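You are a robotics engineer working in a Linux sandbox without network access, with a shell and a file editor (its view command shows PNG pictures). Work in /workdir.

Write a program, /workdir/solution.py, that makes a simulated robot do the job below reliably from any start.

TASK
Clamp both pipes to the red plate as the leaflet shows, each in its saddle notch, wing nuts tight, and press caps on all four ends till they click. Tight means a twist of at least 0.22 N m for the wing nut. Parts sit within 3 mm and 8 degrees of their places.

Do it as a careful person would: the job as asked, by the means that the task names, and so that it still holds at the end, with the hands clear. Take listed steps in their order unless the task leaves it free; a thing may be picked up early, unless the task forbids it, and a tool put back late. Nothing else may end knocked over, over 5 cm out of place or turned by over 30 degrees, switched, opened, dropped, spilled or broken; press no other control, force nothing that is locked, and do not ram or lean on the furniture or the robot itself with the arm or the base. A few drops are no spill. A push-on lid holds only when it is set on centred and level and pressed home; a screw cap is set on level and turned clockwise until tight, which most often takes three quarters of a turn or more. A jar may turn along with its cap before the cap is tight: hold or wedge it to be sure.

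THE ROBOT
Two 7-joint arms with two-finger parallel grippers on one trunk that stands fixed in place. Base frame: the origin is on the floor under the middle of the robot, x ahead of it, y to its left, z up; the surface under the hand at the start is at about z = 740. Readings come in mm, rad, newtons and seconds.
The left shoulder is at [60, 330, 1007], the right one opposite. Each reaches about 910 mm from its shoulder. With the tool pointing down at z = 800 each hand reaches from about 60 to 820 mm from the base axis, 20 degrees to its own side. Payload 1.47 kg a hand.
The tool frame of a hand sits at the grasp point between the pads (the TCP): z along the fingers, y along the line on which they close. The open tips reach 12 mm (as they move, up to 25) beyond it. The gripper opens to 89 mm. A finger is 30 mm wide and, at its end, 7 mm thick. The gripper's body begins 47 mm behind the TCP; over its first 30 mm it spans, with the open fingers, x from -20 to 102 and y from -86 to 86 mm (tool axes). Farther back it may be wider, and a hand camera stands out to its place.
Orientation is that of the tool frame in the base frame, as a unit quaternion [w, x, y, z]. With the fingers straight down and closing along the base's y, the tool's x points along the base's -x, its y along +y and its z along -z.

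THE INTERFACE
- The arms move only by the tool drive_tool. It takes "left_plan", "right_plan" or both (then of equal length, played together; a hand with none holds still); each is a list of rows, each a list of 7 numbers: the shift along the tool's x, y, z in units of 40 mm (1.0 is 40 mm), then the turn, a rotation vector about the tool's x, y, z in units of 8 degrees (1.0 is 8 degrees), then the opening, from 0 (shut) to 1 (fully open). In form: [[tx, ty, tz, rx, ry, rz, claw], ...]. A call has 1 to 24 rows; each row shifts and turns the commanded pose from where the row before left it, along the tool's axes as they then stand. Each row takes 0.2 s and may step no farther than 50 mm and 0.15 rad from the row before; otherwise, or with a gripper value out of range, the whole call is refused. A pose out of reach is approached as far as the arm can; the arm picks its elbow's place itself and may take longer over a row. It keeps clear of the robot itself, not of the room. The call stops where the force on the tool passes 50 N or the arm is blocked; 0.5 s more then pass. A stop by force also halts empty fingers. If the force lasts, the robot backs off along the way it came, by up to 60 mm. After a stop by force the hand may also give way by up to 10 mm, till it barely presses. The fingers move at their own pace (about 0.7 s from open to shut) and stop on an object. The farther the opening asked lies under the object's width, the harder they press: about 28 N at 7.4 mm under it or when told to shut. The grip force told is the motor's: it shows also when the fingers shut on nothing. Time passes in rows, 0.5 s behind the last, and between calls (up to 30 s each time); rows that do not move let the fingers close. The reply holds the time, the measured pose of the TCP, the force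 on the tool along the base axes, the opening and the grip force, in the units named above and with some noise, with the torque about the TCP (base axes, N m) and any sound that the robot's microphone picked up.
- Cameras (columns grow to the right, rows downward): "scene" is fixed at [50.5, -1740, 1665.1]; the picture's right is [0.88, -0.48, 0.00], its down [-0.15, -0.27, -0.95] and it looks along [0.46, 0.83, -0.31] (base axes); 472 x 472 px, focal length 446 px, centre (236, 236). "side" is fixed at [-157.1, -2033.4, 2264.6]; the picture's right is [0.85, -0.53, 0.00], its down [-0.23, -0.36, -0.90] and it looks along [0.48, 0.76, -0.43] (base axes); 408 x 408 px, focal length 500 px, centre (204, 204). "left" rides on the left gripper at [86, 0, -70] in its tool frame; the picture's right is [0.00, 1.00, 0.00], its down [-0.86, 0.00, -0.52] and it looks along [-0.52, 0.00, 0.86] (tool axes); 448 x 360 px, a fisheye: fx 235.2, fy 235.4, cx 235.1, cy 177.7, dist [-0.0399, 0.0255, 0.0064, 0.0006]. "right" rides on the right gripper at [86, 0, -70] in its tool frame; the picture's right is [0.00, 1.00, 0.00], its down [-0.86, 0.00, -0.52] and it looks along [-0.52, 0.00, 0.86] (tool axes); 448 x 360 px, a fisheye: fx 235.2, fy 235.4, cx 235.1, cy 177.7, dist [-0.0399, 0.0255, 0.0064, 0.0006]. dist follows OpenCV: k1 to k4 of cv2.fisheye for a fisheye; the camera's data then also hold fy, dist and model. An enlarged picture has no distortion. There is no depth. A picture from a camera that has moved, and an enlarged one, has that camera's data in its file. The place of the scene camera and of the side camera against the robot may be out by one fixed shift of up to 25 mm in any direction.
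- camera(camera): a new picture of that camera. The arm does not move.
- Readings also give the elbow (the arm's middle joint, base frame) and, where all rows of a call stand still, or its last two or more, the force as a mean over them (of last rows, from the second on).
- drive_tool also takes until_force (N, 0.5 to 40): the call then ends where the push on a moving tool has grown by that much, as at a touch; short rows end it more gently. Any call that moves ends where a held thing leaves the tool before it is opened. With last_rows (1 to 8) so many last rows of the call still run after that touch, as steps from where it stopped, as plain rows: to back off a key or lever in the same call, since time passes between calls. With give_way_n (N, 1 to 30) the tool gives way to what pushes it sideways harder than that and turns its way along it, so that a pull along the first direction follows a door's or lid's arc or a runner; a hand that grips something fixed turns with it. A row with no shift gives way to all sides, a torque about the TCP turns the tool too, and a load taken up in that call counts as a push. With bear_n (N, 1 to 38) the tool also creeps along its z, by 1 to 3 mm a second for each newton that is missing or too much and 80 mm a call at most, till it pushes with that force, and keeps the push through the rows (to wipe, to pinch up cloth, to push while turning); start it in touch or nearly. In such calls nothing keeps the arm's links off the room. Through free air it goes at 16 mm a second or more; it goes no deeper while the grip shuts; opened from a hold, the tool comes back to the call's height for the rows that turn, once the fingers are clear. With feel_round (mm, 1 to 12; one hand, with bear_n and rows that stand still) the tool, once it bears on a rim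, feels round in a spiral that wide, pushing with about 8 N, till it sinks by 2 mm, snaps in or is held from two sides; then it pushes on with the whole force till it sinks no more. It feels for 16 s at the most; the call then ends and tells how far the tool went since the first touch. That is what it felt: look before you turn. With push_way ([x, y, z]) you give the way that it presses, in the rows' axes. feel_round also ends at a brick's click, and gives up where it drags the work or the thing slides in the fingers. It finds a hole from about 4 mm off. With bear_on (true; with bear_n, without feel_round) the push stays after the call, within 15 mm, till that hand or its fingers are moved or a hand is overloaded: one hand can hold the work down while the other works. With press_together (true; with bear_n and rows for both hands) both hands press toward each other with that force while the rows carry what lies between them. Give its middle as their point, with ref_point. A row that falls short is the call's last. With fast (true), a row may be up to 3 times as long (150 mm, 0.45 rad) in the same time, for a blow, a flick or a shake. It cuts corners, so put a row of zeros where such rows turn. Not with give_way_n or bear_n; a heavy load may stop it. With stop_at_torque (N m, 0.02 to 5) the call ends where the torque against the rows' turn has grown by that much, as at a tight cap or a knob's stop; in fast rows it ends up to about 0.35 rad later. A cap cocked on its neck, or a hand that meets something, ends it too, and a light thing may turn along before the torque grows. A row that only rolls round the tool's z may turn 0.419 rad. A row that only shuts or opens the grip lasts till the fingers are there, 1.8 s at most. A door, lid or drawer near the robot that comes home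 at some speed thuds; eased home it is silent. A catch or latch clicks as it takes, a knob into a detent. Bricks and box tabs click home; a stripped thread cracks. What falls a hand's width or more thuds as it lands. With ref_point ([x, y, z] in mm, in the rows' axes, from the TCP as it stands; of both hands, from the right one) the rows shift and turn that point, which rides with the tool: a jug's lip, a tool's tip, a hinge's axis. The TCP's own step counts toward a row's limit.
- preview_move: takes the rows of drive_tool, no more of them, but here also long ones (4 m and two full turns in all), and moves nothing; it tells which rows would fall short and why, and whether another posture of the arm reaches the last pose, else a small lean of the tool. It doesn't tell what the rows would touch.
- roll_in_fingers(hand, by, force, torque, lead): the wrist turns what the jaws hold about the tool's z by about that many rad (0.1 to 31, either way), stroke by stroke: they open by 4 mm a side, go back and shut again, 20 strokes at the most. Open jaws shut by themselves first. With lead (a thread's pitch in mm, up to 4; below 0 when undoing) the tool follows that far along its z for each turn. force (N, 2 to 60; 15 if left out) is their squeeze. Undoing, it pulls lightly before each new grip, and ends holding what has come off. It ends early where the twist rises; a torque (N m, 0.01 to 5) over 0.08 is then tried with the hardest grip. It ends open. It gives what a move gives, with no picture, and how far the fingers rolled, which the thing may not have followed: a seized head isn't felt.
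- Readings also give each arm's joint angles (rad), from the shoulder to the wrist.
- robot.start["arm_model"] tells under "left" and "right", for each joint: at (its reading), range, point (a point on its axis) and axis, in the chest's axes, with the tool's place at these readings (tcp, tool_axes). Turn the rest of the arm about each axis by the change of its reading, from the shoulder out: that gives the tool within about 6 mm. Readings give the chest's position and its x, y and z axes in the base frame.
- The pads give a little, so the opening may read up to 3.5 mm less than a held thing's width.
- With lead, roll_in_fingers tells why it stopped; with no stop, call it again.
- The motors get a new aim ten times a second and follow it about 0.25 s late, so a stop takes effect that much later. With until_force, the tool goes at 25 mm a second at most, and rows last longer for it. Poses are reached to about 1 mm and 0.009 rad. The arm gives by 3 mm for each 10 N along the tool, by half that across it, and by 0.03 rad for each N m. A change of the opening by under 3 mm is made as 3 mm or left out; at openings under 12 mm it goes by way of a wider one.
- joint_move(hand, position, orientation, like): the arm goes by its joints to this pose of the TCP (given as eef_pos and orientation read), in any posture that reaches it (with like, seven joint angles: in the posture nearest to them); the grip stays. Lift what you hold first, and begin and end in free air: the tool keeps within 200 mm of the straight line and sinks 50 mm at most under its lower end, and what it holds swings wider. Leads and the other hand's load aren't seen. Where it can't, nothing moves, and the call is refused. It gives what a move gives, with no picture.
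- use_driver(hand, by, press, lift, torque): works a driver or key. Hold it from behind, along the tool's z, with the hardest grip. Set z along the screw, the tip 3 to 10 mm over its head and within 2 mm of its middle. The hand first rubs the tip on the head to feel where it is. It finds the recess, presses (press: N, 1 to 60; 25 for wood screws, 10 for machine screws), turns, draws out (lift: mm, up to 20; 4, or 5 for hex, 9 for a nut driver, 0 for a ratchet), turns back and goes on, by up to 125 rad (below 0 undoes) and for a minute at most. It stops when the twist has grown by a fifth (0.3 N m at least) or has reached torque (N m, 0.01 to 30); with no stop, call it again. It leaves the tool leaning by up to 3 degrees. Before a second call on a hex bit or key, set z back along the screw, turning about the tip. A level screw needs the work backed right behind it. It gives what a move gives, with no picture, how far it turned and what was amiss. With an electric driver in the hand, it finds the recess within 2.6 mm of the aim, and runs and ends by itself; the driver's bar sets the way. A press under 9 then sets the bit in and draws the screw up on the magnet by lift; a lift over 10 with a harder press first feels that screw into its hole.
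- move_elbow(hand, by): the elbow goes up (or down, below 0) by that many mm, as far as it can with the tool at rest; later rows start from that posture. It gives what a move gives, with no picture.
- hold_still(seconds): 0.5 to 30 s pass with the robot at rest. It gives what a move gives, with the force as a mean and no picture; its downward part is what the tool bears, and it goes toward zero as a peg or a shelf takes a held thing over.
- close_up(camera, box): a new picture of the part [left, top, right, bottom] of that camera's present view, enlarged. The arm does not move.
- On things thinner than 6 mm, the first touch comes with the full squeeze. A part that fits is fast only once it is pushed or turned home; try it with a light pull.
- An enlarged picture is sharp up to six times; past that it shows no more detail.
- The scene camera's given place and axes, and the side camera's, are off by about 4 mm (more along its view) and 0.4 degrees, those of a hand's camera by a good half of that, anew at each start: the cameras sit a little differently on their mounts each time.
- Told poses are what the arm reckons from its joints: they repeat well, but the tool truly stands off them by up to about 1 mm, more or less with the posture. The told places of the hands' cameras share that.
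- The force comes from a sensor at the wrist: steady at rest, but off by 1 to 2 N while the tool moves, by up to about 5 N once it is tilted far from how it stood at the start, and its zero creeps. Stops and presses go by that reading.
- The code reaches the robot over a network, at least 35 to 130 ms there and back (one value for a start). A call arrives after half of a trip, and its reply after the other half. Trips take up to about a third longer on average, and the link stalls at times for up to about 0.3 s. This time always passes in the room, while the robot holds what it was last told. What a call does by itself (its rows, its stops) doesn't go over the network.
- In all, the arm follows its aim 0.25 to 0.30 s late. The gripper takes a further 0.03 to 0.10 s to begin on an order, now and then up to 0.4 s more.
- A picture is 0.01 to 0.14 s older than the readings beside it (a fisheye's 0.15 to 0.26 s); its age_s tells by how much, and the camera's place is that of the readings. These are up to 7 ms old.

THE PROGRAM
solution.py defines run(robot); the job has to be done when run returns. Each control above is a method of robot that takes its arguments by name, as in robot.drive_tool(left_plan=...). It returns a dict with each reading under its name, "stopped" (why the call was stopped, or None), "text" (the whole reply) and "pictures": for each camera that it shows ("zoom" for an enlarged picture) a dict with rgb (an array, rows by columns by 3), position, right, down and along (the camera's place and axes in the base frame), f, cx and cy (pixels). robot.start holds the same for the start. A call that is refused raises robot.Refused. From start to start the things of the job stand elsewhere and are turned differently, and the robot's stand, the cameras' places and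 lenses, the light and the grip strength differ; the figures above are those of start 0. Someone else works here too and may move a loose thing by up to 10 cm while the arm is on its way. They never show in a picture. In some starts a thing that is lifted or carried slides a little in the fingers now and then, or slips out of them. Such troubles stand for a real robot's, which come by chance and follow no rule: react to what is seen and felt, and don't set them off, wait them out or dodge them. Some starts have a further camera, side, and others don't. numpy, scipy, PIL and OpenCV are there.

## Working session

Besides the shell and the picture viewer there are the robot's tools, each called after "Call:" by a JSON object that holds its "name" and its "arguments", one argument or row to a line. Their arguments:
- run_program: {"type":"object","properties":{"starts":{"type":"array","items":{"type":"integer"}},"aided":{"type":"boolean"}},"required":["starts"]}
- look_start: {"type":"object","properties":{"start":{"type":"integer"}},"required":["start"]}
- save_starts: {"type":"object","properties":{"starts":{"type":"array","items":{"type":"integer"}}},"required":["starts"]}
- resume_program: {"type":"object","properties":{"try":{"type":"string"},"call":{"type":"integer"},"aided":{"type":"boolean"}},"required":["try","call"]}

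Start 0 reads:
t: 0.0
left_eef_pos: [432.0, 248.9, 1091.5]
left_orientation: [0.0, 0.0, 1.0, 0.0]
left_contact_force: [0.0, 0.0, 0.0]
left_ft_torque: [0.0, 0.0, 0.0]
left_width: 88.9
left_grasp_force: 0.1
left_joint angles: [1.089, -0.45, -0.679, 2.005, -0.278, 1.499, -2.66]
left_elbow: [46.9, 425.9, 1288.9]
right_eef_pos: [368.0, -132.1, 1116.9]
right_orientation: [0.0, 0.0, 1.0, 0.0]
right_contact_force: [0.0, 0.0, 0.0]
right_ft_torque: [0.0, 0.0, 0.0]
right_width: 88.9
right_grasp_force: 0.0
right_joint angles: [0.995, -0.389, -0.326, 1.972, -0.122, 1.539, -2.447]
right_elbow: [39.0, -394.0, 1297.2]
chest position: [0.0, 0.0, 1006.8]
chest axes: [[1.0, 0.0, 0.0], [0.0, 1.0, 0.0], [0.0, 0.0, 1.0]]
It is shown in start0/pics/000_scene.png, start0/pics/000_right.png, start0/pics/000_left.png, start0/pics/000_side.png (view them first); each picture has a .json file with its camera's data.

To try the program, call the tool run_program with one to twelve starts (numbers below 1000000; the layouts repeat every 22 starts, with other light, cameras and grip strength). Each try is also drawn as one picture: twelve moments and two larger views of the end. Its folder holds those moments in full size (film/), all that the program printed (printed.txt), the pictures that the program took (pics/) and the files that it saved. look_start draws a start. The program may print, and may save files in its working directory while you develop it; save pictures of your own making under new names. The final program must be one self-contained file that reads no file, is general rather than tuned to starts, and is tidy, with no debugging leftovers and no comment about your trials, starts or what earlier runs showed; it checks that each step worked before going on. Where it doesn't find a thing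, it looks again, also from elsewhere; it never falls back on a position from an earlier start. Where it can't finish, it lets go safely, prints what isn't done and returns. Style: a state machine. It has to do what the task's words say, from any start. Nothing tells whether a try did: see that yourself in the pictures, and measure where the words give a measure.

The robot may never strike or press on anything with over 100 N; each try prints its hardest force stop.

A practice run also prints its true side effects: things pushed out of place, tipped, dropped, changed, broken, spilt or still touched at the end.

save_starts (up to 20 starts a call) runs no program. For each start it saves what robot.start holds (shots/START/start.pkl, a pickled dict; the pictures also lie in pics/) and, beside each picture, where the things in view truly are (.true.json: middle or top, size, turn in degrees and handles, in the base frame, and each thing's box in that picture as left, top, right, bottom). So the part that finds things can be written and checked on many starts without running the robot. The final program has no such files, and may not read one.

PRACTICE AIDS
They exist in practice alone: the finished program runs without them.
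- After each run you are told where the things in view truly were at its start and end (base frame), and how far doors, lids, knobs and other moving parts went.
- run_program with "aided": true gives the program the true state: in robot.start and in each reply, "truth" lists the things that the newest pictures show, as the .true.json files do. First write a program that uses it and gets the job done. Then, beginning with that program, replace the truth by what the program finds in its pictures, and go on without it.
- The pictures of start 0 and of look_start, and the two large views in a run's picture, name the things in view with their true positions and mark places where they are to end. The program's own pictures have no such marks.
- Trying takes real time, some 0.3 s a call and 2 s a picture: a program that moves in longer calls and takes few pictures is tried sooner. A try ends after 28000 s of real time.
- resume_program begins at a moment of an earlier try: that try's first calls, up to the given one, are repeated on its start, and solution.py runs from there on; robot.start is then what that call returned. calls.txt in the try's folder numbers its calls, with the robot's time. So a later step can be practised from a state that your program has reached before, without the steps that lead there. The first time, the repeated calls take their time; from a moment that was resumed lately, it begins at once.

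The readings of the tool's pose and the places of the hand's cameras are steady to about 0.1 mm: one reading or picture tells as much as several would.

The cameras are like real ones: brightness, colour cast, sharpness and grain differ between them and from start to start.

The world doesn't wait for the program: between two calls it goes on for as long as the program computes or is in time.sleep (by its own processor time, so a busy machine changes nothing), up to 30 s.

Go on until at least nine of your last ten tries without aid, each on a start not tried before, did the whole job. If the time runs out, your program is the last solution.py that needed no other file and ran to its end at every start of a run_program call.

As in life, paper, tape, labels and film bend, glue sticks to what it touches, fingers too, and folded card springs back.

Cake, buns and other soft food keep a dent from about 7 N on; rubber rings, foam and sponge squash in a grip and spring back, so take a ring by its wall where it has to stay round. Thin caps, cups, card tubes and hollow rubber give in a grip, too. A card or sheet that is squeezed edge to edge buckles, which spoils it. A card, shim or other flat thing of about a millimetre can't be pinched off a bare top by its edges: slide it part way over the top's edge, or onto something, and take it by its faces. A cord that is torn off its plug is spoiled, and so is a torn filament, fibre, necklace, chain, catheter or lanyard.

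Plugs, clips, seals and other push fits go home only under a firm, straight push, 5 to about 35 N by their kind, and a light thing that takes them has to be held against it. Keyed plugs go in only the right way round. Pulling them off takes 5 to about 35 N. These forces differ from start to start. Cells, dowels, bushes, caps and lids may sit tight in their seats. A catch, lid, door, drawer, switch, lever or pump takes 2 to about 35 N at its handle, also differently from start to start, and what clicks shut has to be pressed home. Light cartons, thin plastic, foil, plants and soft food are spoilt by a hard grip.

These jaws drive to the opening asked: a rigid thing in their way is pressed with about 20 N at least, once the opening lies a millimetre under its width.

```bash
cd /workdir; ls -laR . | head -50; for f in start0/pics/*.json; do echo $f; cat $f; echo; done; nproc; free -g; python3 -V; pip list 2>/dev/null
```

```text
.:
total 16
drwxr-xr-x  4 agent agent 4096 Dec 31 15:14 .
drwxr-xr-x 22 root  root  4096 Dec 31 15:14 ..
drwxr-xr-x  2 agent agent 4096 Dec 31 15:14 pics
drwxr-xr-x  3 agent agent 4096 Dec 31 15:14 start0

./pics:
total 8
drwxr-xr-x 2 agent agent 4096 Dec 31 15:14 .
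drwxr-xr-x 4 agent agent 4096 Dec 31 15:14 ..

./start0:
total 12
drwxr-xr-x 3 agent agent 4096 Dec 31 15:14 .
drwxr-xr-x 4 agent agent 4096 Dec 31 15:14 ..
drwxr-xr-x 2 agent agent 4096 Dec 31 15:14 pics

./start0/pics:
total 1092
drwxr-xr-x 2 agent agent   4096 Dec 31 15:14 .
drwxr-xr-x 3 agent agent   4096 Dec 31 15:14 ..
-rw-r--r-- 1 agent agent    270 Jan  1  1970 000_left.json
-rw-r--r-- 1 agent agent 214163 Jan  1  1970 000_left.png
-rw-r--r-- 1 agent agent    268 Jan  1  1970 000_right.json
-rw-r--r-- 1 agent agent 234337 Jan  1  1970 000_right.png
-rw-r--r-- 1 agent agent    197 Jan  1  1970 000_scene.json
-rw-r--r-- 1 agent agent 328951 Jan  1  1970 000_scene.png
-rw-r--r-- 1 agent agent    199 Jan  1  1970 000_side.json
-rw-r--r-- 1 agent agent 306468 Jan  1  1970 000_side.png
start0/pics/000_left.json
{"position": [346.0, 249.5, 1162.3], "right": [-0.0013, 1.0, -0.0001], "down": [0.8552, 0.0012, 0.5183], "along": [0.5183, 0.0005, -0.8552], "f": 235.2, "cx": 235.1, "cy": 177.7, "fy": 235.4, "dist": [-0.0399, 0.0255, 0.0064, 0.0006], "model": "fisheye", "age_s": 0.191}
start0/pics/000_right.json
{"position": [282.2, -131.4, 1186.6], "right": [-0.0013, 1.0, -0.0001], "down": [0.855, 0.0011, 0.5187], "along": [0.5187, 0.0006, -0.855], "f": 235.2, "cx": 235.1, "cy": 177.7, "fy": 235.4, "dist": [-0.0399, 0.0255, 0.0064, 0.0006], "model": "fisheye", "age_s": 0.22}
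start0/pics/000_scene.json
{"position": [50.5, -1740.0, 1665.1], "right": [0.8757, -0.4828, 0.0], "down": [-0.1485, -0.2694, -0.9515], "along": [0.4594, 0.8332, -0.3076], "f": 445.5, "cx": 236.0, "cy": 236.0, "age_s": 0.047}
start0/pics/000_side.json
{"position": [-157.1, -2033.4, 2264.6], "right": [0.8467, -0.5321, 0.0], "down": [-0.2284, -0.3634, -0.9032], "along": [0.4806, 0.7647, -0.4293], "f": 499.9, "cx": 204.0, "cy": 204.0, "age_s": 0.026}
2
               total        used        free      shared  buff/cache   available
Mem:               3           0           3           0           0           3
Swap:              0           0           0
Python 3.13.15
```

View /workdir/start0/pics/000_scene.png

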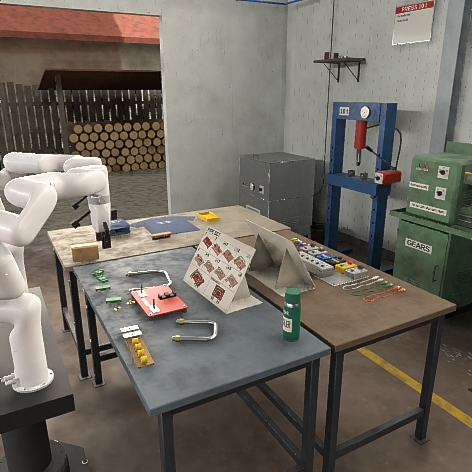

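View /workdir/start0/pics/000_right.png

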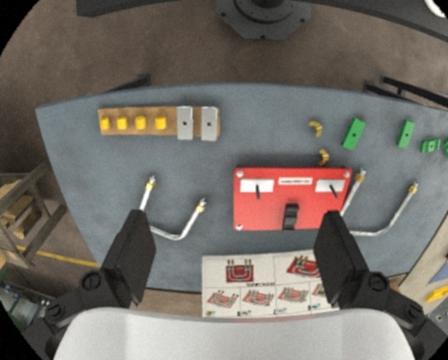

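View /workdir/start0/pics/000_left.png

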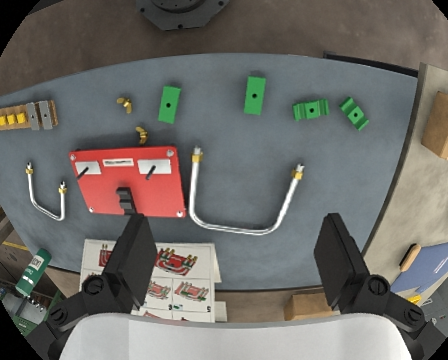

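View /workdir/start0/pics/000_side.png

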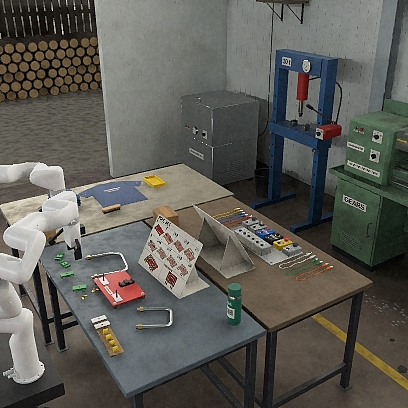

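Call:
{"name": "look_start", "arguments": {
  "start": 0
}}

```text
t: 0.0
left_eef_pos: [432.0, 248.9, 1091.5]
left_orientation: [0.0, 0.0, 1.0, 0.0]
left_contact_force: [0.0, 0.0, 0.0]
left_ft_torque: [0.0, 0.0, 0.0]
left_width: 88.9
left_grasp_force: 0.1
left_joint angles: [1.089, -0.45, -0.679, 2.005, -0.278, 1.499, -2.66]
left_elbow: [46.9, 425.9, 1288.9]
right_eef_pos: [368.0, -132.1, 1116.9]
right_orientation: [0.0, 0.0, 1.0, 0.0]
right_contact_force: [0.0, 0.0, 0.0]
right_ft_torque: [0.0, 0.0, 0.0]
right_width: 88.9
right_grasp_force: 0.0
right_joint angles: [0.995, -0.389, -0.326, 1.972, -0.122, 1.539, -2.447]
right_elbow: [39.0, -394.0, 1297.2]
chest position: [0.0, 0.0, 1006.8]
chest axes: [[1.0, 0.0, 0.0], [0.0, 1.0, 0.0], [0.0, 0.0, 1.0]]
pictures: runs/001_start0/pics/000_scene.png, runs/001_start0/pics/000_right.png, runs/001_start0/pics/000_left.png, runs/001_start0/pics/000_side.png
```

Call:
{"name": "save_starts", "arguments": {
  "starts": [0,1,2,3,4,5,6,7,8,9,10,11,12,13,14,15,16,17,18,19]
}}

```text
shots/0: start.pkl, 
shots/1: start.pkl, 
shots/2: start.pkl, 
shots/3: start.pkl, 
shots/4: start.pkl, 
shots/5: start.pkl, 
shots/6: start.pkl, 
shots/7: start.pkl, 
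shots/8: start.pkl, 
shots/9: start.pkl, 
shots/10: start.pkl, 
shots/11: start.pkl, 
shots/12: start.pkl, 
shots/13: start.pkl, 
shots/14: start.pkl, 
shots/15: start.pkl, 
shots/16: start.pkl, 
shots/17: start.pkl, 
shots/18: start.pkl, 
shots/19: start.pkl, 
```

```bash
cd /workdir; ls -R runs shots/0 shots/1; for f in shots/0/pics/*.true.json; do echo $f; cat $f; echo; done; python3 -c "
import pickle
d=pickle.load(open('shots/0/start.pkl','rb'))
for k,v in d.items():
    if k!='pictures': print(k,':',v)
print({k:list(v.keys()) for k,v in d['pictures'].items()})
import numpy,scipy,cv2,PIL
print(numpy.__version__,scipy.__version__,cv2.__version__,PIL.__version__)
"
```

```text
runs:
001_start0

runs/001_start0:
pics

runs/001_start0/pics:
000_left.json
000_left.png
000_right.json
000_right.png
000_scene.json
000_scene.png
000_side.json
000_side.png

shots/0:
pics
start.pkl

shots/0/pics:
000_left.json
000_left.png
000_right.json
000_right.png
000_scene.json
000_scene.png
000_side.json
000_side.png

shots/1:
pics
start.pkl

shots/1/pics:
000_left.json
000_left.png
000_right.json
000_right.png
000_scene.json
000_scene.png
000_side.json
000_side.png
shots/0/pics/*.true.json

stopped : None
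text : t: 0.0
left_eef_pos: [432.0, 248.9, 1091.5]
left_orientation: [0.0, 0.0, 1.0, 0.0]
left_contact_force: [0.0, 0.0, 0.0]
left_ft_torque: [0.0, 0.0, 0.0]
left_width: 88.9
left_grasp_force: 0.1
left_joint angles: [1.089, -0.45, -0.679, 2.005, -0.278, 1.499, -2.66]
left_elbow: [46.9, 425.9, 1288.9]
right_eef_pos: [368.0, -132.1, 1116.9]
right_orientation: [0.0, 0.0, 1.0, 0.0]
right_contact_force: [0.0, 0.0, 0.0]
right_ft_torque: [0.0, 0.0, 0.0]
right_width: 88.9
right_grasp_force: 0.0
right_joint angles: [0.995, -0.389, -0.326, 1.972, -0.122, 1.539, -2.447]
right_elbow: [39.0, -394.0, 1297.2]
chest position: [0.0, 0.0, 1006.8]
chest axes: [[1.0, 0.0, 0.0], [0.0, 1.0, 0.0], [0.0, 0.0, 1.0]]
t : 0.0
left_eef_pos : [432.0, 248.9, 1091.5]
left_orientation : [0.0, 0.0, 1.0, 0.0]
left_contact_force : [0.0, 0.0, 0.0]
left_ft_torque : [0.0, 0.0, 0.0]
left_width : 88.9
left_grasp_force : 0.1
left_joint angles : [1.089, -0.45, -0.679, 2.005, -0.278, 1.499, -2.66]
left_elbow : [46.9, 425.9, 1288.9]
right_eef_pos : [368.0, -132.1, 1116.9]
right_orientation : [0.0, 0.0, 1.0, 0.0]
right_contact_force : [0.0, 0.0, 0.0]
right_ft_torque : [0.0, 0.0, 0.0]
right_width : 88.9
right_grasp_force : 0.0
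right_joint angles : [0.995, -0.389, -0.326, 1.972, -0.122, 1.539, -2.447]
right_elbow : [39.0, -394.0, 1297.2]
chest position : [0.0, 0.0, 1006.8]
chest axes : [[1.0, 0.0, 0.0], [0.0, 1.0, 0.0], [0.0, 0.0, 1.0]]
arm_model : {'left': {'at': [1.08943, -0.45064, -0.67946, 2.00556, -0.27821, 1.49889, -2.65988], 'range': [[-3.05433, 3.05433], [-2.02458, 2.05949], [-3.05433, 3.05433], [-0.05236, 3.15905], [-3.05433, 3.05433], [-1.65806, 3.10669], [-3.05433, 3.05433]], 'point': [[60.0, 330.0, 0.0], [60.0, 330.0, 0.0], [0.9, 443.1, 263.7], [47.2, 425.8, 281.5], [364.6, 284.0, 331.3], [364.6, 284.0, 331.3], [431.9, 248.8, 234.3]], 'axis': [[0.0, 0.0, -1.0], [0.8864, 0.4629, 0.0], [0.2016, -0.3861, -0.9002], [0.4278, 0.8615, -0.2737], [-0.8841, 0.4618, 0.0718], [0.463, 0.8864, 0.0002], [-0.0001, -0.0002, 1.0]], 'slides': [False, False, False, False, False, False, False], 'tcp': [432.0, 248.9, 84.5], 'tool_axes': [[-1.0, -0.0003, -0.0001], [-0.0003, 1.0, 0.0002], [0.0001, 0.0002, -1.0]]}, 'right': {'at': [0.99449, -0.38973, -0.32638, 1.97257, -0.12252, 1.53973, -2.44748], 'range': [[-3.05433, 3.05433], [-2.02458, 2.05949], [-3.05433, 3.05433], [-0.05236, 3.15905], [-3.05433, 3.05433], [-1.65806, 3.10669], [-3.05433, 3.05433]], 'point': [[60.0, -330.0, 0.0], [60.0, -330.0, 0.0], [-0.7, -423.4, 271.0], [38.5, -394.0, 289.9], [309.3, -180.6, 356.4], [309.3, -180.6, 356.4], [367.8, -131.9, 259.4]], 'axis': [[0.0, 0.0, 1.0], [-0.8385, 0.5449, 0.0], [-0.2071, -0.3186, 0.925], [-0.6326, 0.7648, 0.1219], [0.7678, 0.6399, -0.0304], [-0.6402, 0.7682, -0.0004], [0.0008, 0.0002, -1.0]], 'slides': [False, False, False, False, False, False, False], 'tcp': [367.9, -131.9, 109.6], 'tool_axes': [[-1.0, -0.0007, -0.0008], [-0.0007, 1.0, 0.0002], [0.0008, 0.0002, -1.0]]}}
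{'scene': ['position', 'right', 'down', 'along', 'f', 'cx', 'cy', 'age_s', 'rgb'], 'right': ['position', 'right', 'down', 'along', 'f', 'cx', 'cy', 'fy', 'dist', 'model', 'age_s', 'rgb'], 'left': ['position', 'right', 'down', 'along', 'f', 'cx', 'cy', 'fy', 'dist', 'model', 'age_s', 'rgb'], 'side': ['position', 'right', 'down', 'along', 'f', 'cx', 'cy', 'age_s', 'rgb']}
2.3.5 1.16.1 4.12.0 12.3.0cat: 'shots/0/pics/*.true.json': No such file or directory
```

```bash
cd /workdir; find . -name "*true*" | head; ls pics; ls -la shots/3 shots/3/pics; cat runs/001_start0/pics/000_left.json
```

```text
shots/3:
total 2104
drwxr-xr-x  3 agent agent    4096 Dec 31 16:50 .
drwxr-xr-x 22 agent agent    4096 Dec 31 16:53 ..
drwxr-xr-x  2 agent agent    4096 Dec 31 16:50 pics
-rw-r--r--  1 agent agent 2140688 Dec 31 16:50 start.pkl

shots/3/pics:
total 1104
drwxr-xr-x 2 agent agent   4096 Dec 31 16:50 .
drwxr-xr-x 3 agent agent   4096 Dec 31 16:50 ..
-rw-r--r-- 1 agent agent    267 Jan  1  1970 000_left.json
-rw-r--r-- 1 agent agent 218261 Jan  1  1970 000_left.png
-rw-r--r-- 1 agent agent    269 Jan  1  1970 000_right.json
-rw-r--r-- 1 agent agent 244852 Jan  1  1970 000_right.png
-rw-r--r-- 1 agent agent    194 Jan  1  1970 000_scene.json
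-rw-r--r-- 1 agent agent 375814 Jan  1  1970 000_scene.png
-rw-r--r-- 1 agent agent    198 Jan  1  1970 000_side.json
-rw-r--r-- 1 agent agent 260741 Jan  1  1970 000_side.png
{"position": [346.0, 249.5, 1162.3], "right": [-0.0013, 1.0, -0.0001], "down": [0.8552, 0.0012, 0.5183], "along": [0.5183, 0.0005, -0.8552], "f": 235.2, "cx": 235.1, "cy": 177.7, "fy": 235.4, "dist": [-0.0399, 0.0255, 0.0064, 0.0006], "model": "fisheye", "age_s": 0.191}
```

View /workdir/runs/001_start0/pics/000_left.png

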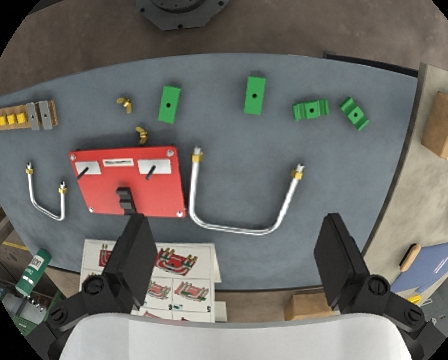

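```bash
cd /workdir; mkdir -p my; cat > my/mont.py <<'E'
import sys,cv2,numpy as np
def mont(files,cols,out,scale=1.0,labels=None):
    ims=[cv2.imread(f) if isinstance(f,str) else f for f in files]
    ims=[cv2.resize(i,None,fx=scale,fy=scale,interpolation=cv2.INTER_CUBIC if scale>1 else cv2.INTER_AREA) for i in ims]
    h=max(i.shape[0] for i in ims);w=max(i.shape[1] for i in ims)
    rows=(len(ims)+cols-1)//cols
    M=np.zeros((rows*h,cols*w,3),np.uint8)
    for k,i in enumerate(ims):
        r,c=divmod(k,cols);M[r*h:r*h+i.shape[0],c*w:c*w+i.shape[1]]=i
        if labels: cv2.putText(M,str(labels[k]),(c*w+4,r*h+16),0,0.55,(0,255,255),2)
    cv2.imwrite(out,M)
if __name__=='__main__':
    out=sys.argv[1];cols=int(sys.argv[2]);scale=float(sys.argv[3]);fs=sys.argv[4:]
    mont(fs,cols,out,scale,[f.split('/')[-1][:-4] if 'shots' not in f else f.split('/')[1]+f.split('_')[-1][:-4] for f in fs])
E
python3 my/mont.py my/a.png 4 1 $(for i in 1 2 3 4 5 6; do echo shots/$i/pics/000_right.png shots/$i/pics/000_left.png; done)
python3 my/mont.py my/b.png 4 1 $(for i in 7 8 9 10 11 12; do echo shots/$i/pics/000_right.png shots/$i/pics/000_left.png; done)
python3 - <<'E'
import pickle
for i in range(20):
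    d=pickle.load(open(f'shots/{i}/start.pkl','rb'))
    print(i,d['left_eef_pos'],d['left_orientation'],d['right_eef_pos'],d['right_orientation'],d['chest position'],{k:(v['rgb'].shape[:2],v['f'],v.get('model')) for k,v in d['pictures'].items()})
E
```

```text
0 [432.0, 248.9, 1091.5] [0.0, 0.0, 1.0, 0.0] [368.0, -132.1, 1116.9] [0.0, 0.0, 1.0, 0.0] [0.0, 0.0, 1006.8] {'scene': ((472, 472), 445.5, None), 'right': ((360, 448), 235.2, 'fisheye'), 'left': ((360, 448), 235.2, 'fisheye'), 'side': ((408, 408), 499.9, None)}
1 [431.6, 167.6, 1076.0] [0.0, 0.0, 1.0, 0.0] [431.5, -169.0, 1059.9] [0.002, 0.001, 1.0, 0.0] [-0.0, 0.0, 1007.1] {'scene': ((472, 472), 532.0, None), 'right': ((360, 448), 235.2, 'fisheye'), 'left': ((360, 448), 235.2, 'fisheye'), 'side': ((408, 408), 241.7, None)}
2 [447.6, 118.5, 1028.9] [0.0, -0.001, 1.0, 0.0] [423.4, -186.3, 1047.3] [0.001, 0.0, 1.0, 0.0] [0.0, 0.1, 1007.1] {'scene': ((472, 472), 464.0, None), 'right': ((360, 448), 235.2, 'fisheye'), 'left': ((360, 448), 235.2, 'fisheye'), 'side': ((408, 408), 560.5, None)}
3 [415.4, 204.3, 1074.1] [0.001, -0.001, 1.0, 0.0] [377.1, -105.9, 1094.6] [-0.001, -0.001, 1.0, -0.001] [-0.1, -0.0, 1007.0] {'scene': ((472, 472), 350.9, None), 'right': ((360, 448), 235.2, 'fisheye'), 'left': ((360, 448), 235.2, 'fisheye'), 'side': ((408, 408), 442.7, None)}
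4 [420.1, 194.0, 1087.1] [0.0, -0.001, 1.0, 0.0] [419.9, -194.8, 1068.3] [0.0, 0.0, 1.0, 0.0] [0.0, -0.1, 1007.1] {'scene': ((472, 472), 425.4, None), 'right': ((360, 448), 235.2, 'fisheye'), 'left': ((360, 448), 235.2, 'fisheye'), 'side': ((408, 408), 560.5, None)}
5 [413.7, 207.8, 1058.7] [0.0, -0.002, 1.0, -0.001] [379.0, -99.8, 1083.7] [0.0, 0.0, 1.0, 0.0] [0.0, -0.1, 1007.0] {'scene': ((472, 472), 180.1, None), 'right': ((360, 448), 235.2, 'fisheye'), 'left': ((360, 448), 235.2, 'fisheye'), 'side': ((408, 408), 171.2, None)}
6 [489.8, 79.0, 1054.5] [0.0, 0.0, 1.0, 0.0] [396.2, -239.4, 1078.1] [0.0, 0.0, 1.0, 0.0] [-0.1, -0.1, 1006.8] {'scene': ((472, 472), 535.8, None), 'right': ((360, 448), 235.2, 'fisheye'), 'left': ((360, 448), 235.2, 'fisheye'), 'side': ((408, 408), 560.5, None)}
7 [372.2, 121.3, 1111.6] [-0.001, -0.001, 1.0, 0.0] [410.9, -213.0, 1081.9] [0.0, 0.0, 1.0, 0.0] [-0.0, 0.0, 1006.9] {'scene': ((472, 472), 648.4, None), 'right': ((360, 448), 235.2, 'fisheye'), 'left': ((360, 448), 235.2, 'fisheye'), 'side': ((408, 408), 341.7, None)}
8 [355.3, 166.5, 1097.9] [0.001, -0.002, 1.0, 0.0] [419.4, -196.1, 1065.2] [0.001, 0.0, 1.0, 0.0] [-0.0, 0.1, 1007.1] {'scene': ((472, 472), 316.6, None), 'right': ((360, 448), 235.2, 'fisheye'), 'left': ((360, 448), 235.2, 'fisheye'), 'side': ((408, 408), 248.3, None)}
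9 [373.9, 272.7, 1106.1] [0.002, -0.001, 1.0, 0.001] [452.6, -95.3, 1028.7] [0.0, 0.0, 1.0, 0.0] [0.3, 0.3, 1007.0] {'scene': ((472, 472), 648.4, None), 'right': ((360, 448), 235.2, 'fisheye'), 'left': ((360, 448), 235.2, 'fisheye'), 'side': ((408, 408), 350.8, None)}
10 [366.2, 139.5, 1090.7] [0.0, -0.001, 1.0, 0.0] [404.5, -224.7, 1062.3] [0.0, 0.0, 1.0, -0.001] [-0.0, 0.0, 1007.1] {'scene': ((472, 472), 648.4, None), 'right': ((360, 448), 235.2, 'fisheye'), 'left': ((360, 448), 235.2, 'fisheye'), 'side': ((408, 408), 171.2, None)}
11 [370.1, 127.7, 1101.1] [0.0, 0.0, 1.0, 0.0] [356.2, -163.1, 1094.0] [0.0, 0.0, 1.0, 0.0] [0.0, 0.1, 1006.8] {'scene': ((472, 472), 632.9, None), 'right': ((360, 448), 235.2, 'fisheye'), 'left': ((360, 448), 235.2, 'fisheye'), 'side': ((408, 408), 237.9, None)}
12 [334.2, 204.1, 1118.3] [0.002, 0.0, 1.0, 0.0] [440.4, -142.0, 1018.0] [-0.001, -0.002, 1.0, 0.001] [-0.1, -0.0, 1006.9] {'scene': ((472, 472), 535.2, None), 'right': ((360, 448), 235.2, 'fisheye'), 'left': ((360, 448), 235.2, 'fisheye'), 'side': ((408, 408), 171.2, None)}
13 [359.6, 154.9, 1101.7] [0.0, -0.001, 1.0, 0.0] [365.0, -143.2, 1089.7] [0.0, 0.001, 1.0, 0.0] [-0.0, 0.1, 1007.2] {'scene': ((472, 472), 522.2, None), 'right': ((360, 448), 235.2, 'fisheye'), 'left': ((360, 448), 235.2, 'fisheye'), 'side': ((408, 408), 235.5, None)}
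14 [357.0, 160.0, 1105.5] [0.0, 0.001, 1.0, -0.001] [435.7, -156.9, 1072.6] [0.001, 0.0, 1.0, 0.0] [-0.0, -0.1, 1007.0] {'scene': ((472, 472), 528.4, None), 'right': ((360, 448), 235.2, 'fisheye'), 'left': ((360, 448), 235.2, 'fisheye'), 'side': ((408, 408), 193.4, None)}
15 [371.3, 122.5, 1102.6] [-0.001, 0.0, 1.0, -0.001] [435.3, -157.2, 1031.4] [0.0, -0.001, 1.0, 0.0] [-0.0, 0.1, 1006.9] {'scene': ((472, 472), 484.6, None), 'right': ((360, 448), 235.2, 'fisheye'), 'left': ((360, 448), 235.2, 'fisheye'), 'side': ((408, 408), 267.6, None)}
16 [462.5, 9.1, 1081.3] [0.0, 0.0, 1.0, 0.0] [399.5, -411.4, 1111.2] [0.0, 0.0, 1.0, 0.0] [-0.0, -0.1, 1007.1] {'scene': ((472, 472), 206.6, None), 'right': ((360, 448), 235.2, 'fisheye'), 'left': ((360, 448), 235.2, 'fisheye'), 'side': ((408, 408), 224.7, None)}
17 [373.6, 117.5, 1112.2] [0.0, -0.001, 1.0, -0.001] [393.7, -243.4, 1108.5] [0.0, 0.0, 1.0, 0.0] [0.1, -0.0, 1007.0] {'scene': ((472, 472), 194.6, None), 'right': ((360, 448), 235.2, 'fisheye'), 'left': ((360, 448), 235.2, 'fisheye'), 'side': ((408, 408), 184.4, None)}
18 [428.8, 175.0, 1041.2] [0.0, -0.001, 1.0, 0.0] [425.4, -183.1, 1026.4] [0.001, 0.0, 1.0, 0.001] [0.2, 0.0, 1007.0] {'scene': ((472, 472), 648.4, None), 'right': ((360, 448), 235.2, 'fisheye'), 'left': ((360, 448), 235.2, 'fisheye'), 'side': ((408, 408), 196.8, None)}
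19 [428.0, 176.3, 1050.4] [0.0, -0.001, 1.0, 0.0] [403.2, -227.2, 1092.5] [0.001, -0.001, 1.0, 0.001] [-0.1, -0.2, 1007.2] {'scene': ((472, 472), 493.8, None), 'right': ((360, 448), 235.2, 'fisheye'), 'left': ((360, 448), 235.2, 'fisheye'), 'side': ((408, 408), 351.2, None)}
```

View /workdir/my/a.png

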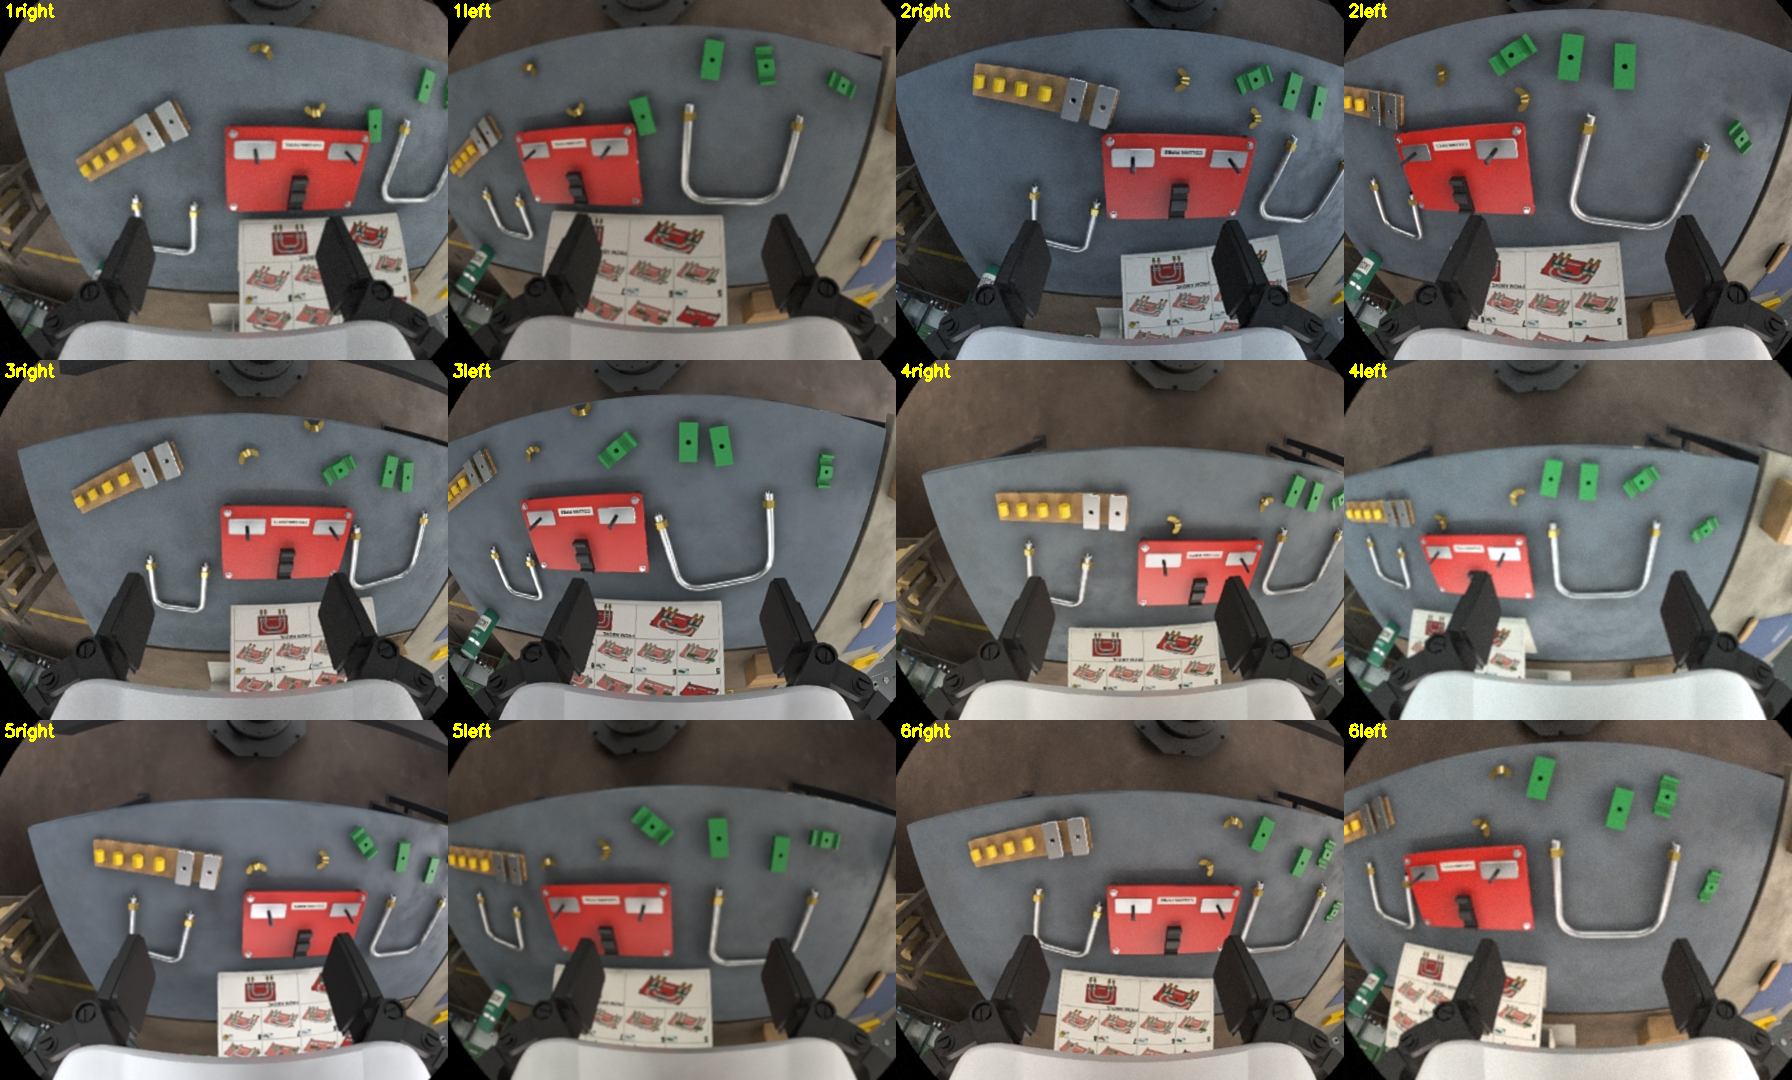

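View /workdir/my/b.png

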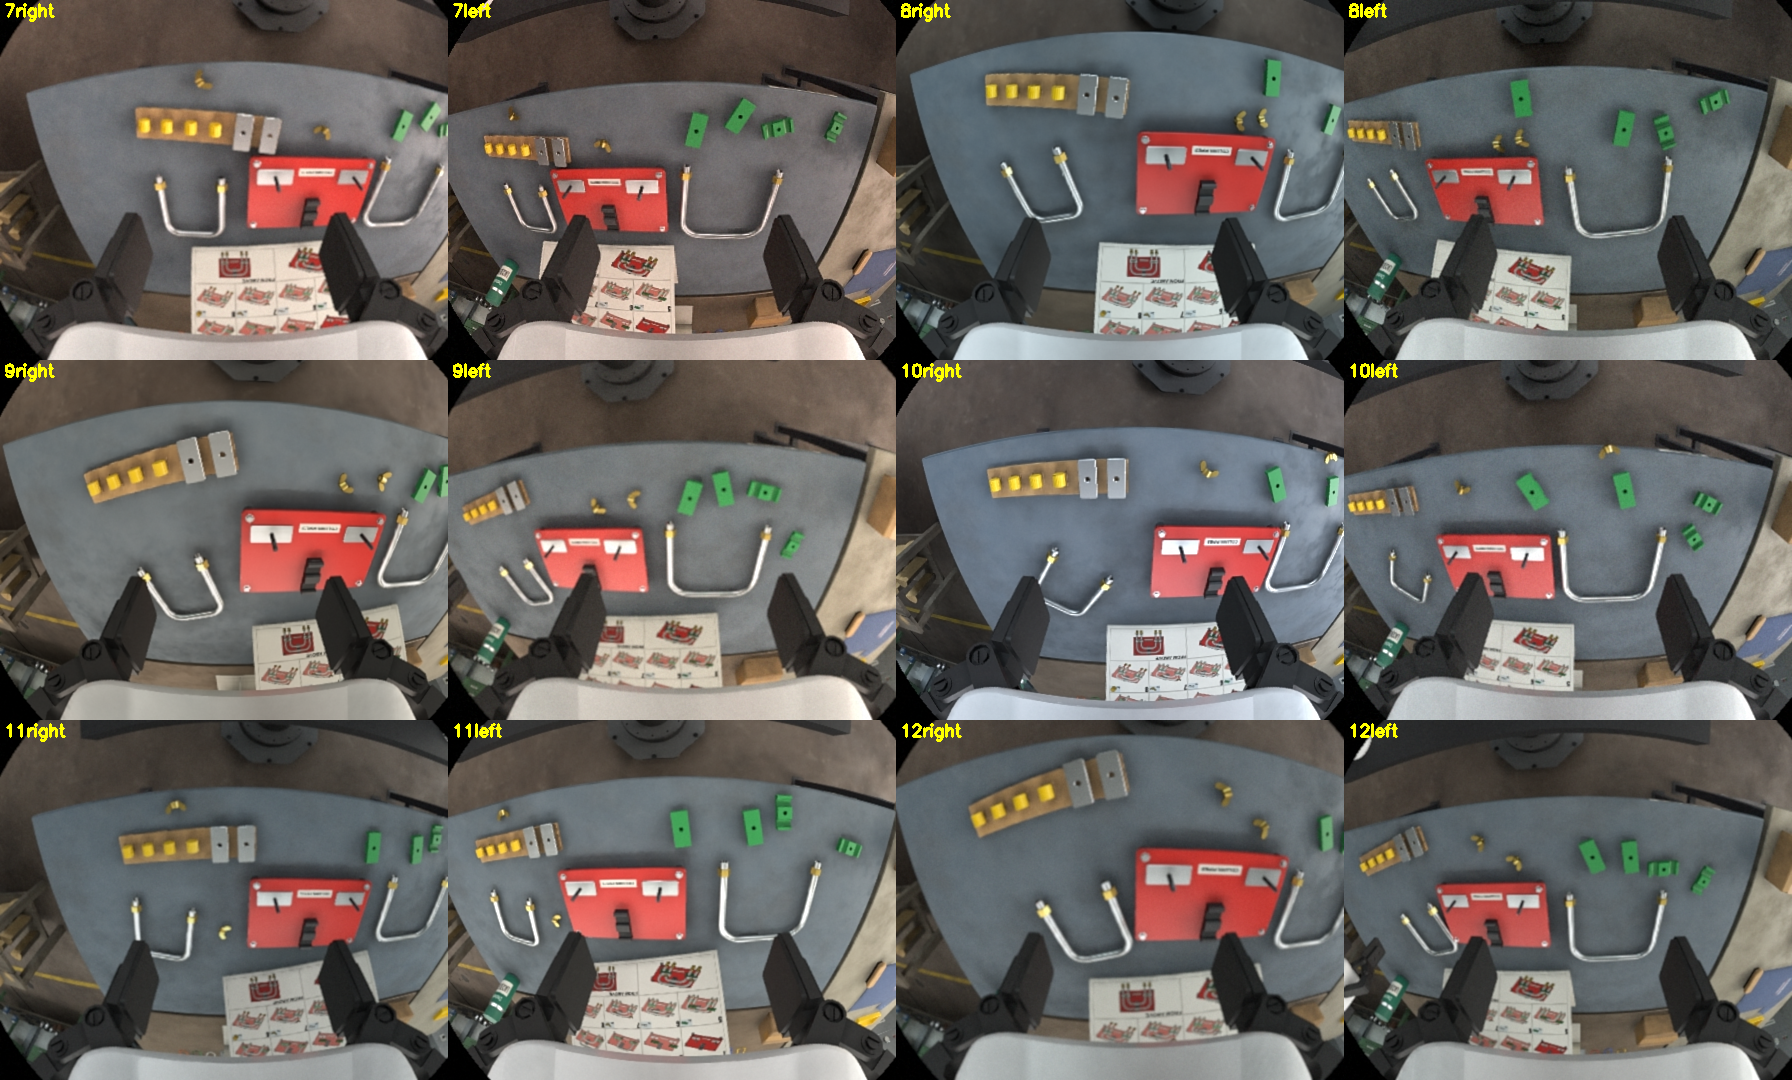

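```bash
cd /workdir; cat > solution.py <<'E'
import numpy as np, json, cv2
from scipy.spatial.transform import Rotation as Rot
def run(robot):
    print(robot.start.keys())
    print(json.dumps(robot.start.get('truth'),default=str))
    print([m for m in dir(robot) if not m.startswith('_')])
    r=robot.close_up(camera='scene',box=[170,215,270,315])
    print(r['text']); print(r.keys())
    r=robot.close_up(camera='right',box=[195,245,335,325])
    print({k:v for k,v in r['pictures']['zoom'].items() if k!='rgb'}, r['pictures']['zoom']['rgb'].shape)
    r=robot.close_up(camera='right',box=[225,150,365,250])
    r=robot.close_up(camera='right',box=[90,80,230,170])
    r=robot.close_up(camera='left',box=[230,60,380,160])
    r=robot.drive_tool(left_plan=[[0,0,0.5,0,0,0,1]])
    print(r['text']); print(r.keys(), r['pictures'].keys())
    print(json.dumps(r.get('truth'),default=str))
E
```

```text
(no output)
```

Call:
{"name": "run_program", "arguments": {
  "starts": [0],
  "aided": true
}}

```text
start 0: the program ran to its end; ended at 1 s after 6 calls; force stops 0; side effects: none; picture: runs/003_start0/film.png
truly, at the start (base frame, mm): 
truly, at the end (base frame, mm): 
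dict_keys(['stopped', 'text', 't', 'left_eef_pos', 'left_orientation', 'left_contact_force', 'left_ft_torque', 'left_width', 'left_grasp_force', 'left_joint angles', 'left_elbow', 'right_eef_pos', 'right_orientation', 'right_contact_force', 'right_ft_torque', 'right_width', 'right_grasp_force', 'right_joint angles', 'right_elbow', 'chest position', 'chest axes', 'truth', 'pictures', 'arm_model'])
[]
['Refused', 'start']
4.72 times; it has an f, cx and cy of its own
dict_keys(['stopped', 'text', '4.72 times; it has an f, cx and cy of its own', 'truth', 'pictures'])
{'position': array([ 282.3, -131.5, 1186.5]), 'right': array([-8.e-04,  1.e+00, -3.e-04]), 'down': array([8.549e-01, 8.000e-04, 5.189e-01]), 'along': array([ 5.189e-01,  2.000e-04, -8.549e-01]), 'f': 602.7, 'cx': 122.0, 'cy': -105.9, 'age_s': 0.213} (448, 448, 3)
t: 1.2
left_eef_pos: [431.9, 248.7, 1071.4]
left_orientation: [0.0, 0.0, 1.0, 0.0]
left_contact_force: [-0.1, 0.3, 0.1]
left_ft_torque: [-0.03, -0.03, -0.01]
left_width: 88.9
left_grasp_force: 0.0
left_joint angles: [1.082, -0.457, -0.686, 2.066, -0.286, 1.443, -2.656]
left_elbow: [46.1, 428.2, 1288.1]
right_eef_pos: [368.0, -132.0, 1117.0]
right_orientation: [0.0, 0.0, 1.0, 0.0]
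right_contact_force: [0.0, -0.1, 0.0]
right_ft_torque: [0.02, 0.0, 0.0]
right_width: 88.9
right_grasp_force: 0.0
right_joint angles: [0.995, -0.389, -0.326, 1.972, -0.122, 1.539, -2.447]
right_elbow: [37.9, -393.9, 1296.9]
left joints allow a turn about the tool's z of: [1.222, -6.109]
chest position: [0.0, 0.0, 1006.8]
chest axes: [[1.0, 0.0, 0.0], [0.0, 1.0, 0.0], [0.0, 0.0, 1.0]]
dict_keys(['stopped', 'text', 't', 'left_eef_pos', 'left_orientation', 'left_contact_force', 'left_ft_torque', 'left_width', 'left_grasp_force', 'left_joint angles', 'left_elbow', 'right_eef_pos', 'right_orientation', 'right_contact_force', 'right_ft_torque', 'right_width', 'right_grasp_force', 'right_joint angles', 'right_elbow', "left joints allow a turn about the tool's z of", 'chest position', 'chest axes', 'truth', 'pictures']) dict_keys([])
[]
```

```bash
cd /workdir; ls -R runs/003_start0; cat runs/003_start0/calls.txt; python3 my/mont.py my/a.png 3 1.3 runs/003_start0/pics/*zoom*.png
```

```text
runs/003_start0:
calls.txt
film
film.png
pics
printed.txt
solution.py

runs/003_start0/film:
00_0s.png
01_0s.png
02_0s.png
03_0s.png
04_0s.png
05_0s.png
06_1s.png
07_1s.png
08_1s.png
09_1s.png
10_1s.png
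11_1s.png

runs/003_start0/pics:
000_left.json
000_left.png
000_right.json
000_right.png
000_scene.json
000_scene.png
000_side.json
000_side.png
001_zoom.json
001_zoom.png
002_zoom.json
002_zoom.png
003_zoom.json
003_zoom.png
004_zoom.json
004_zoom.png
005_zoom.json
005_zoom.png
1 0.1 s close_up
2 0.2 s close_up
3 0.2 s close_up
4 0.3 s close_up
5 0.4 s close_up
6 1.2 s drive_tool
```

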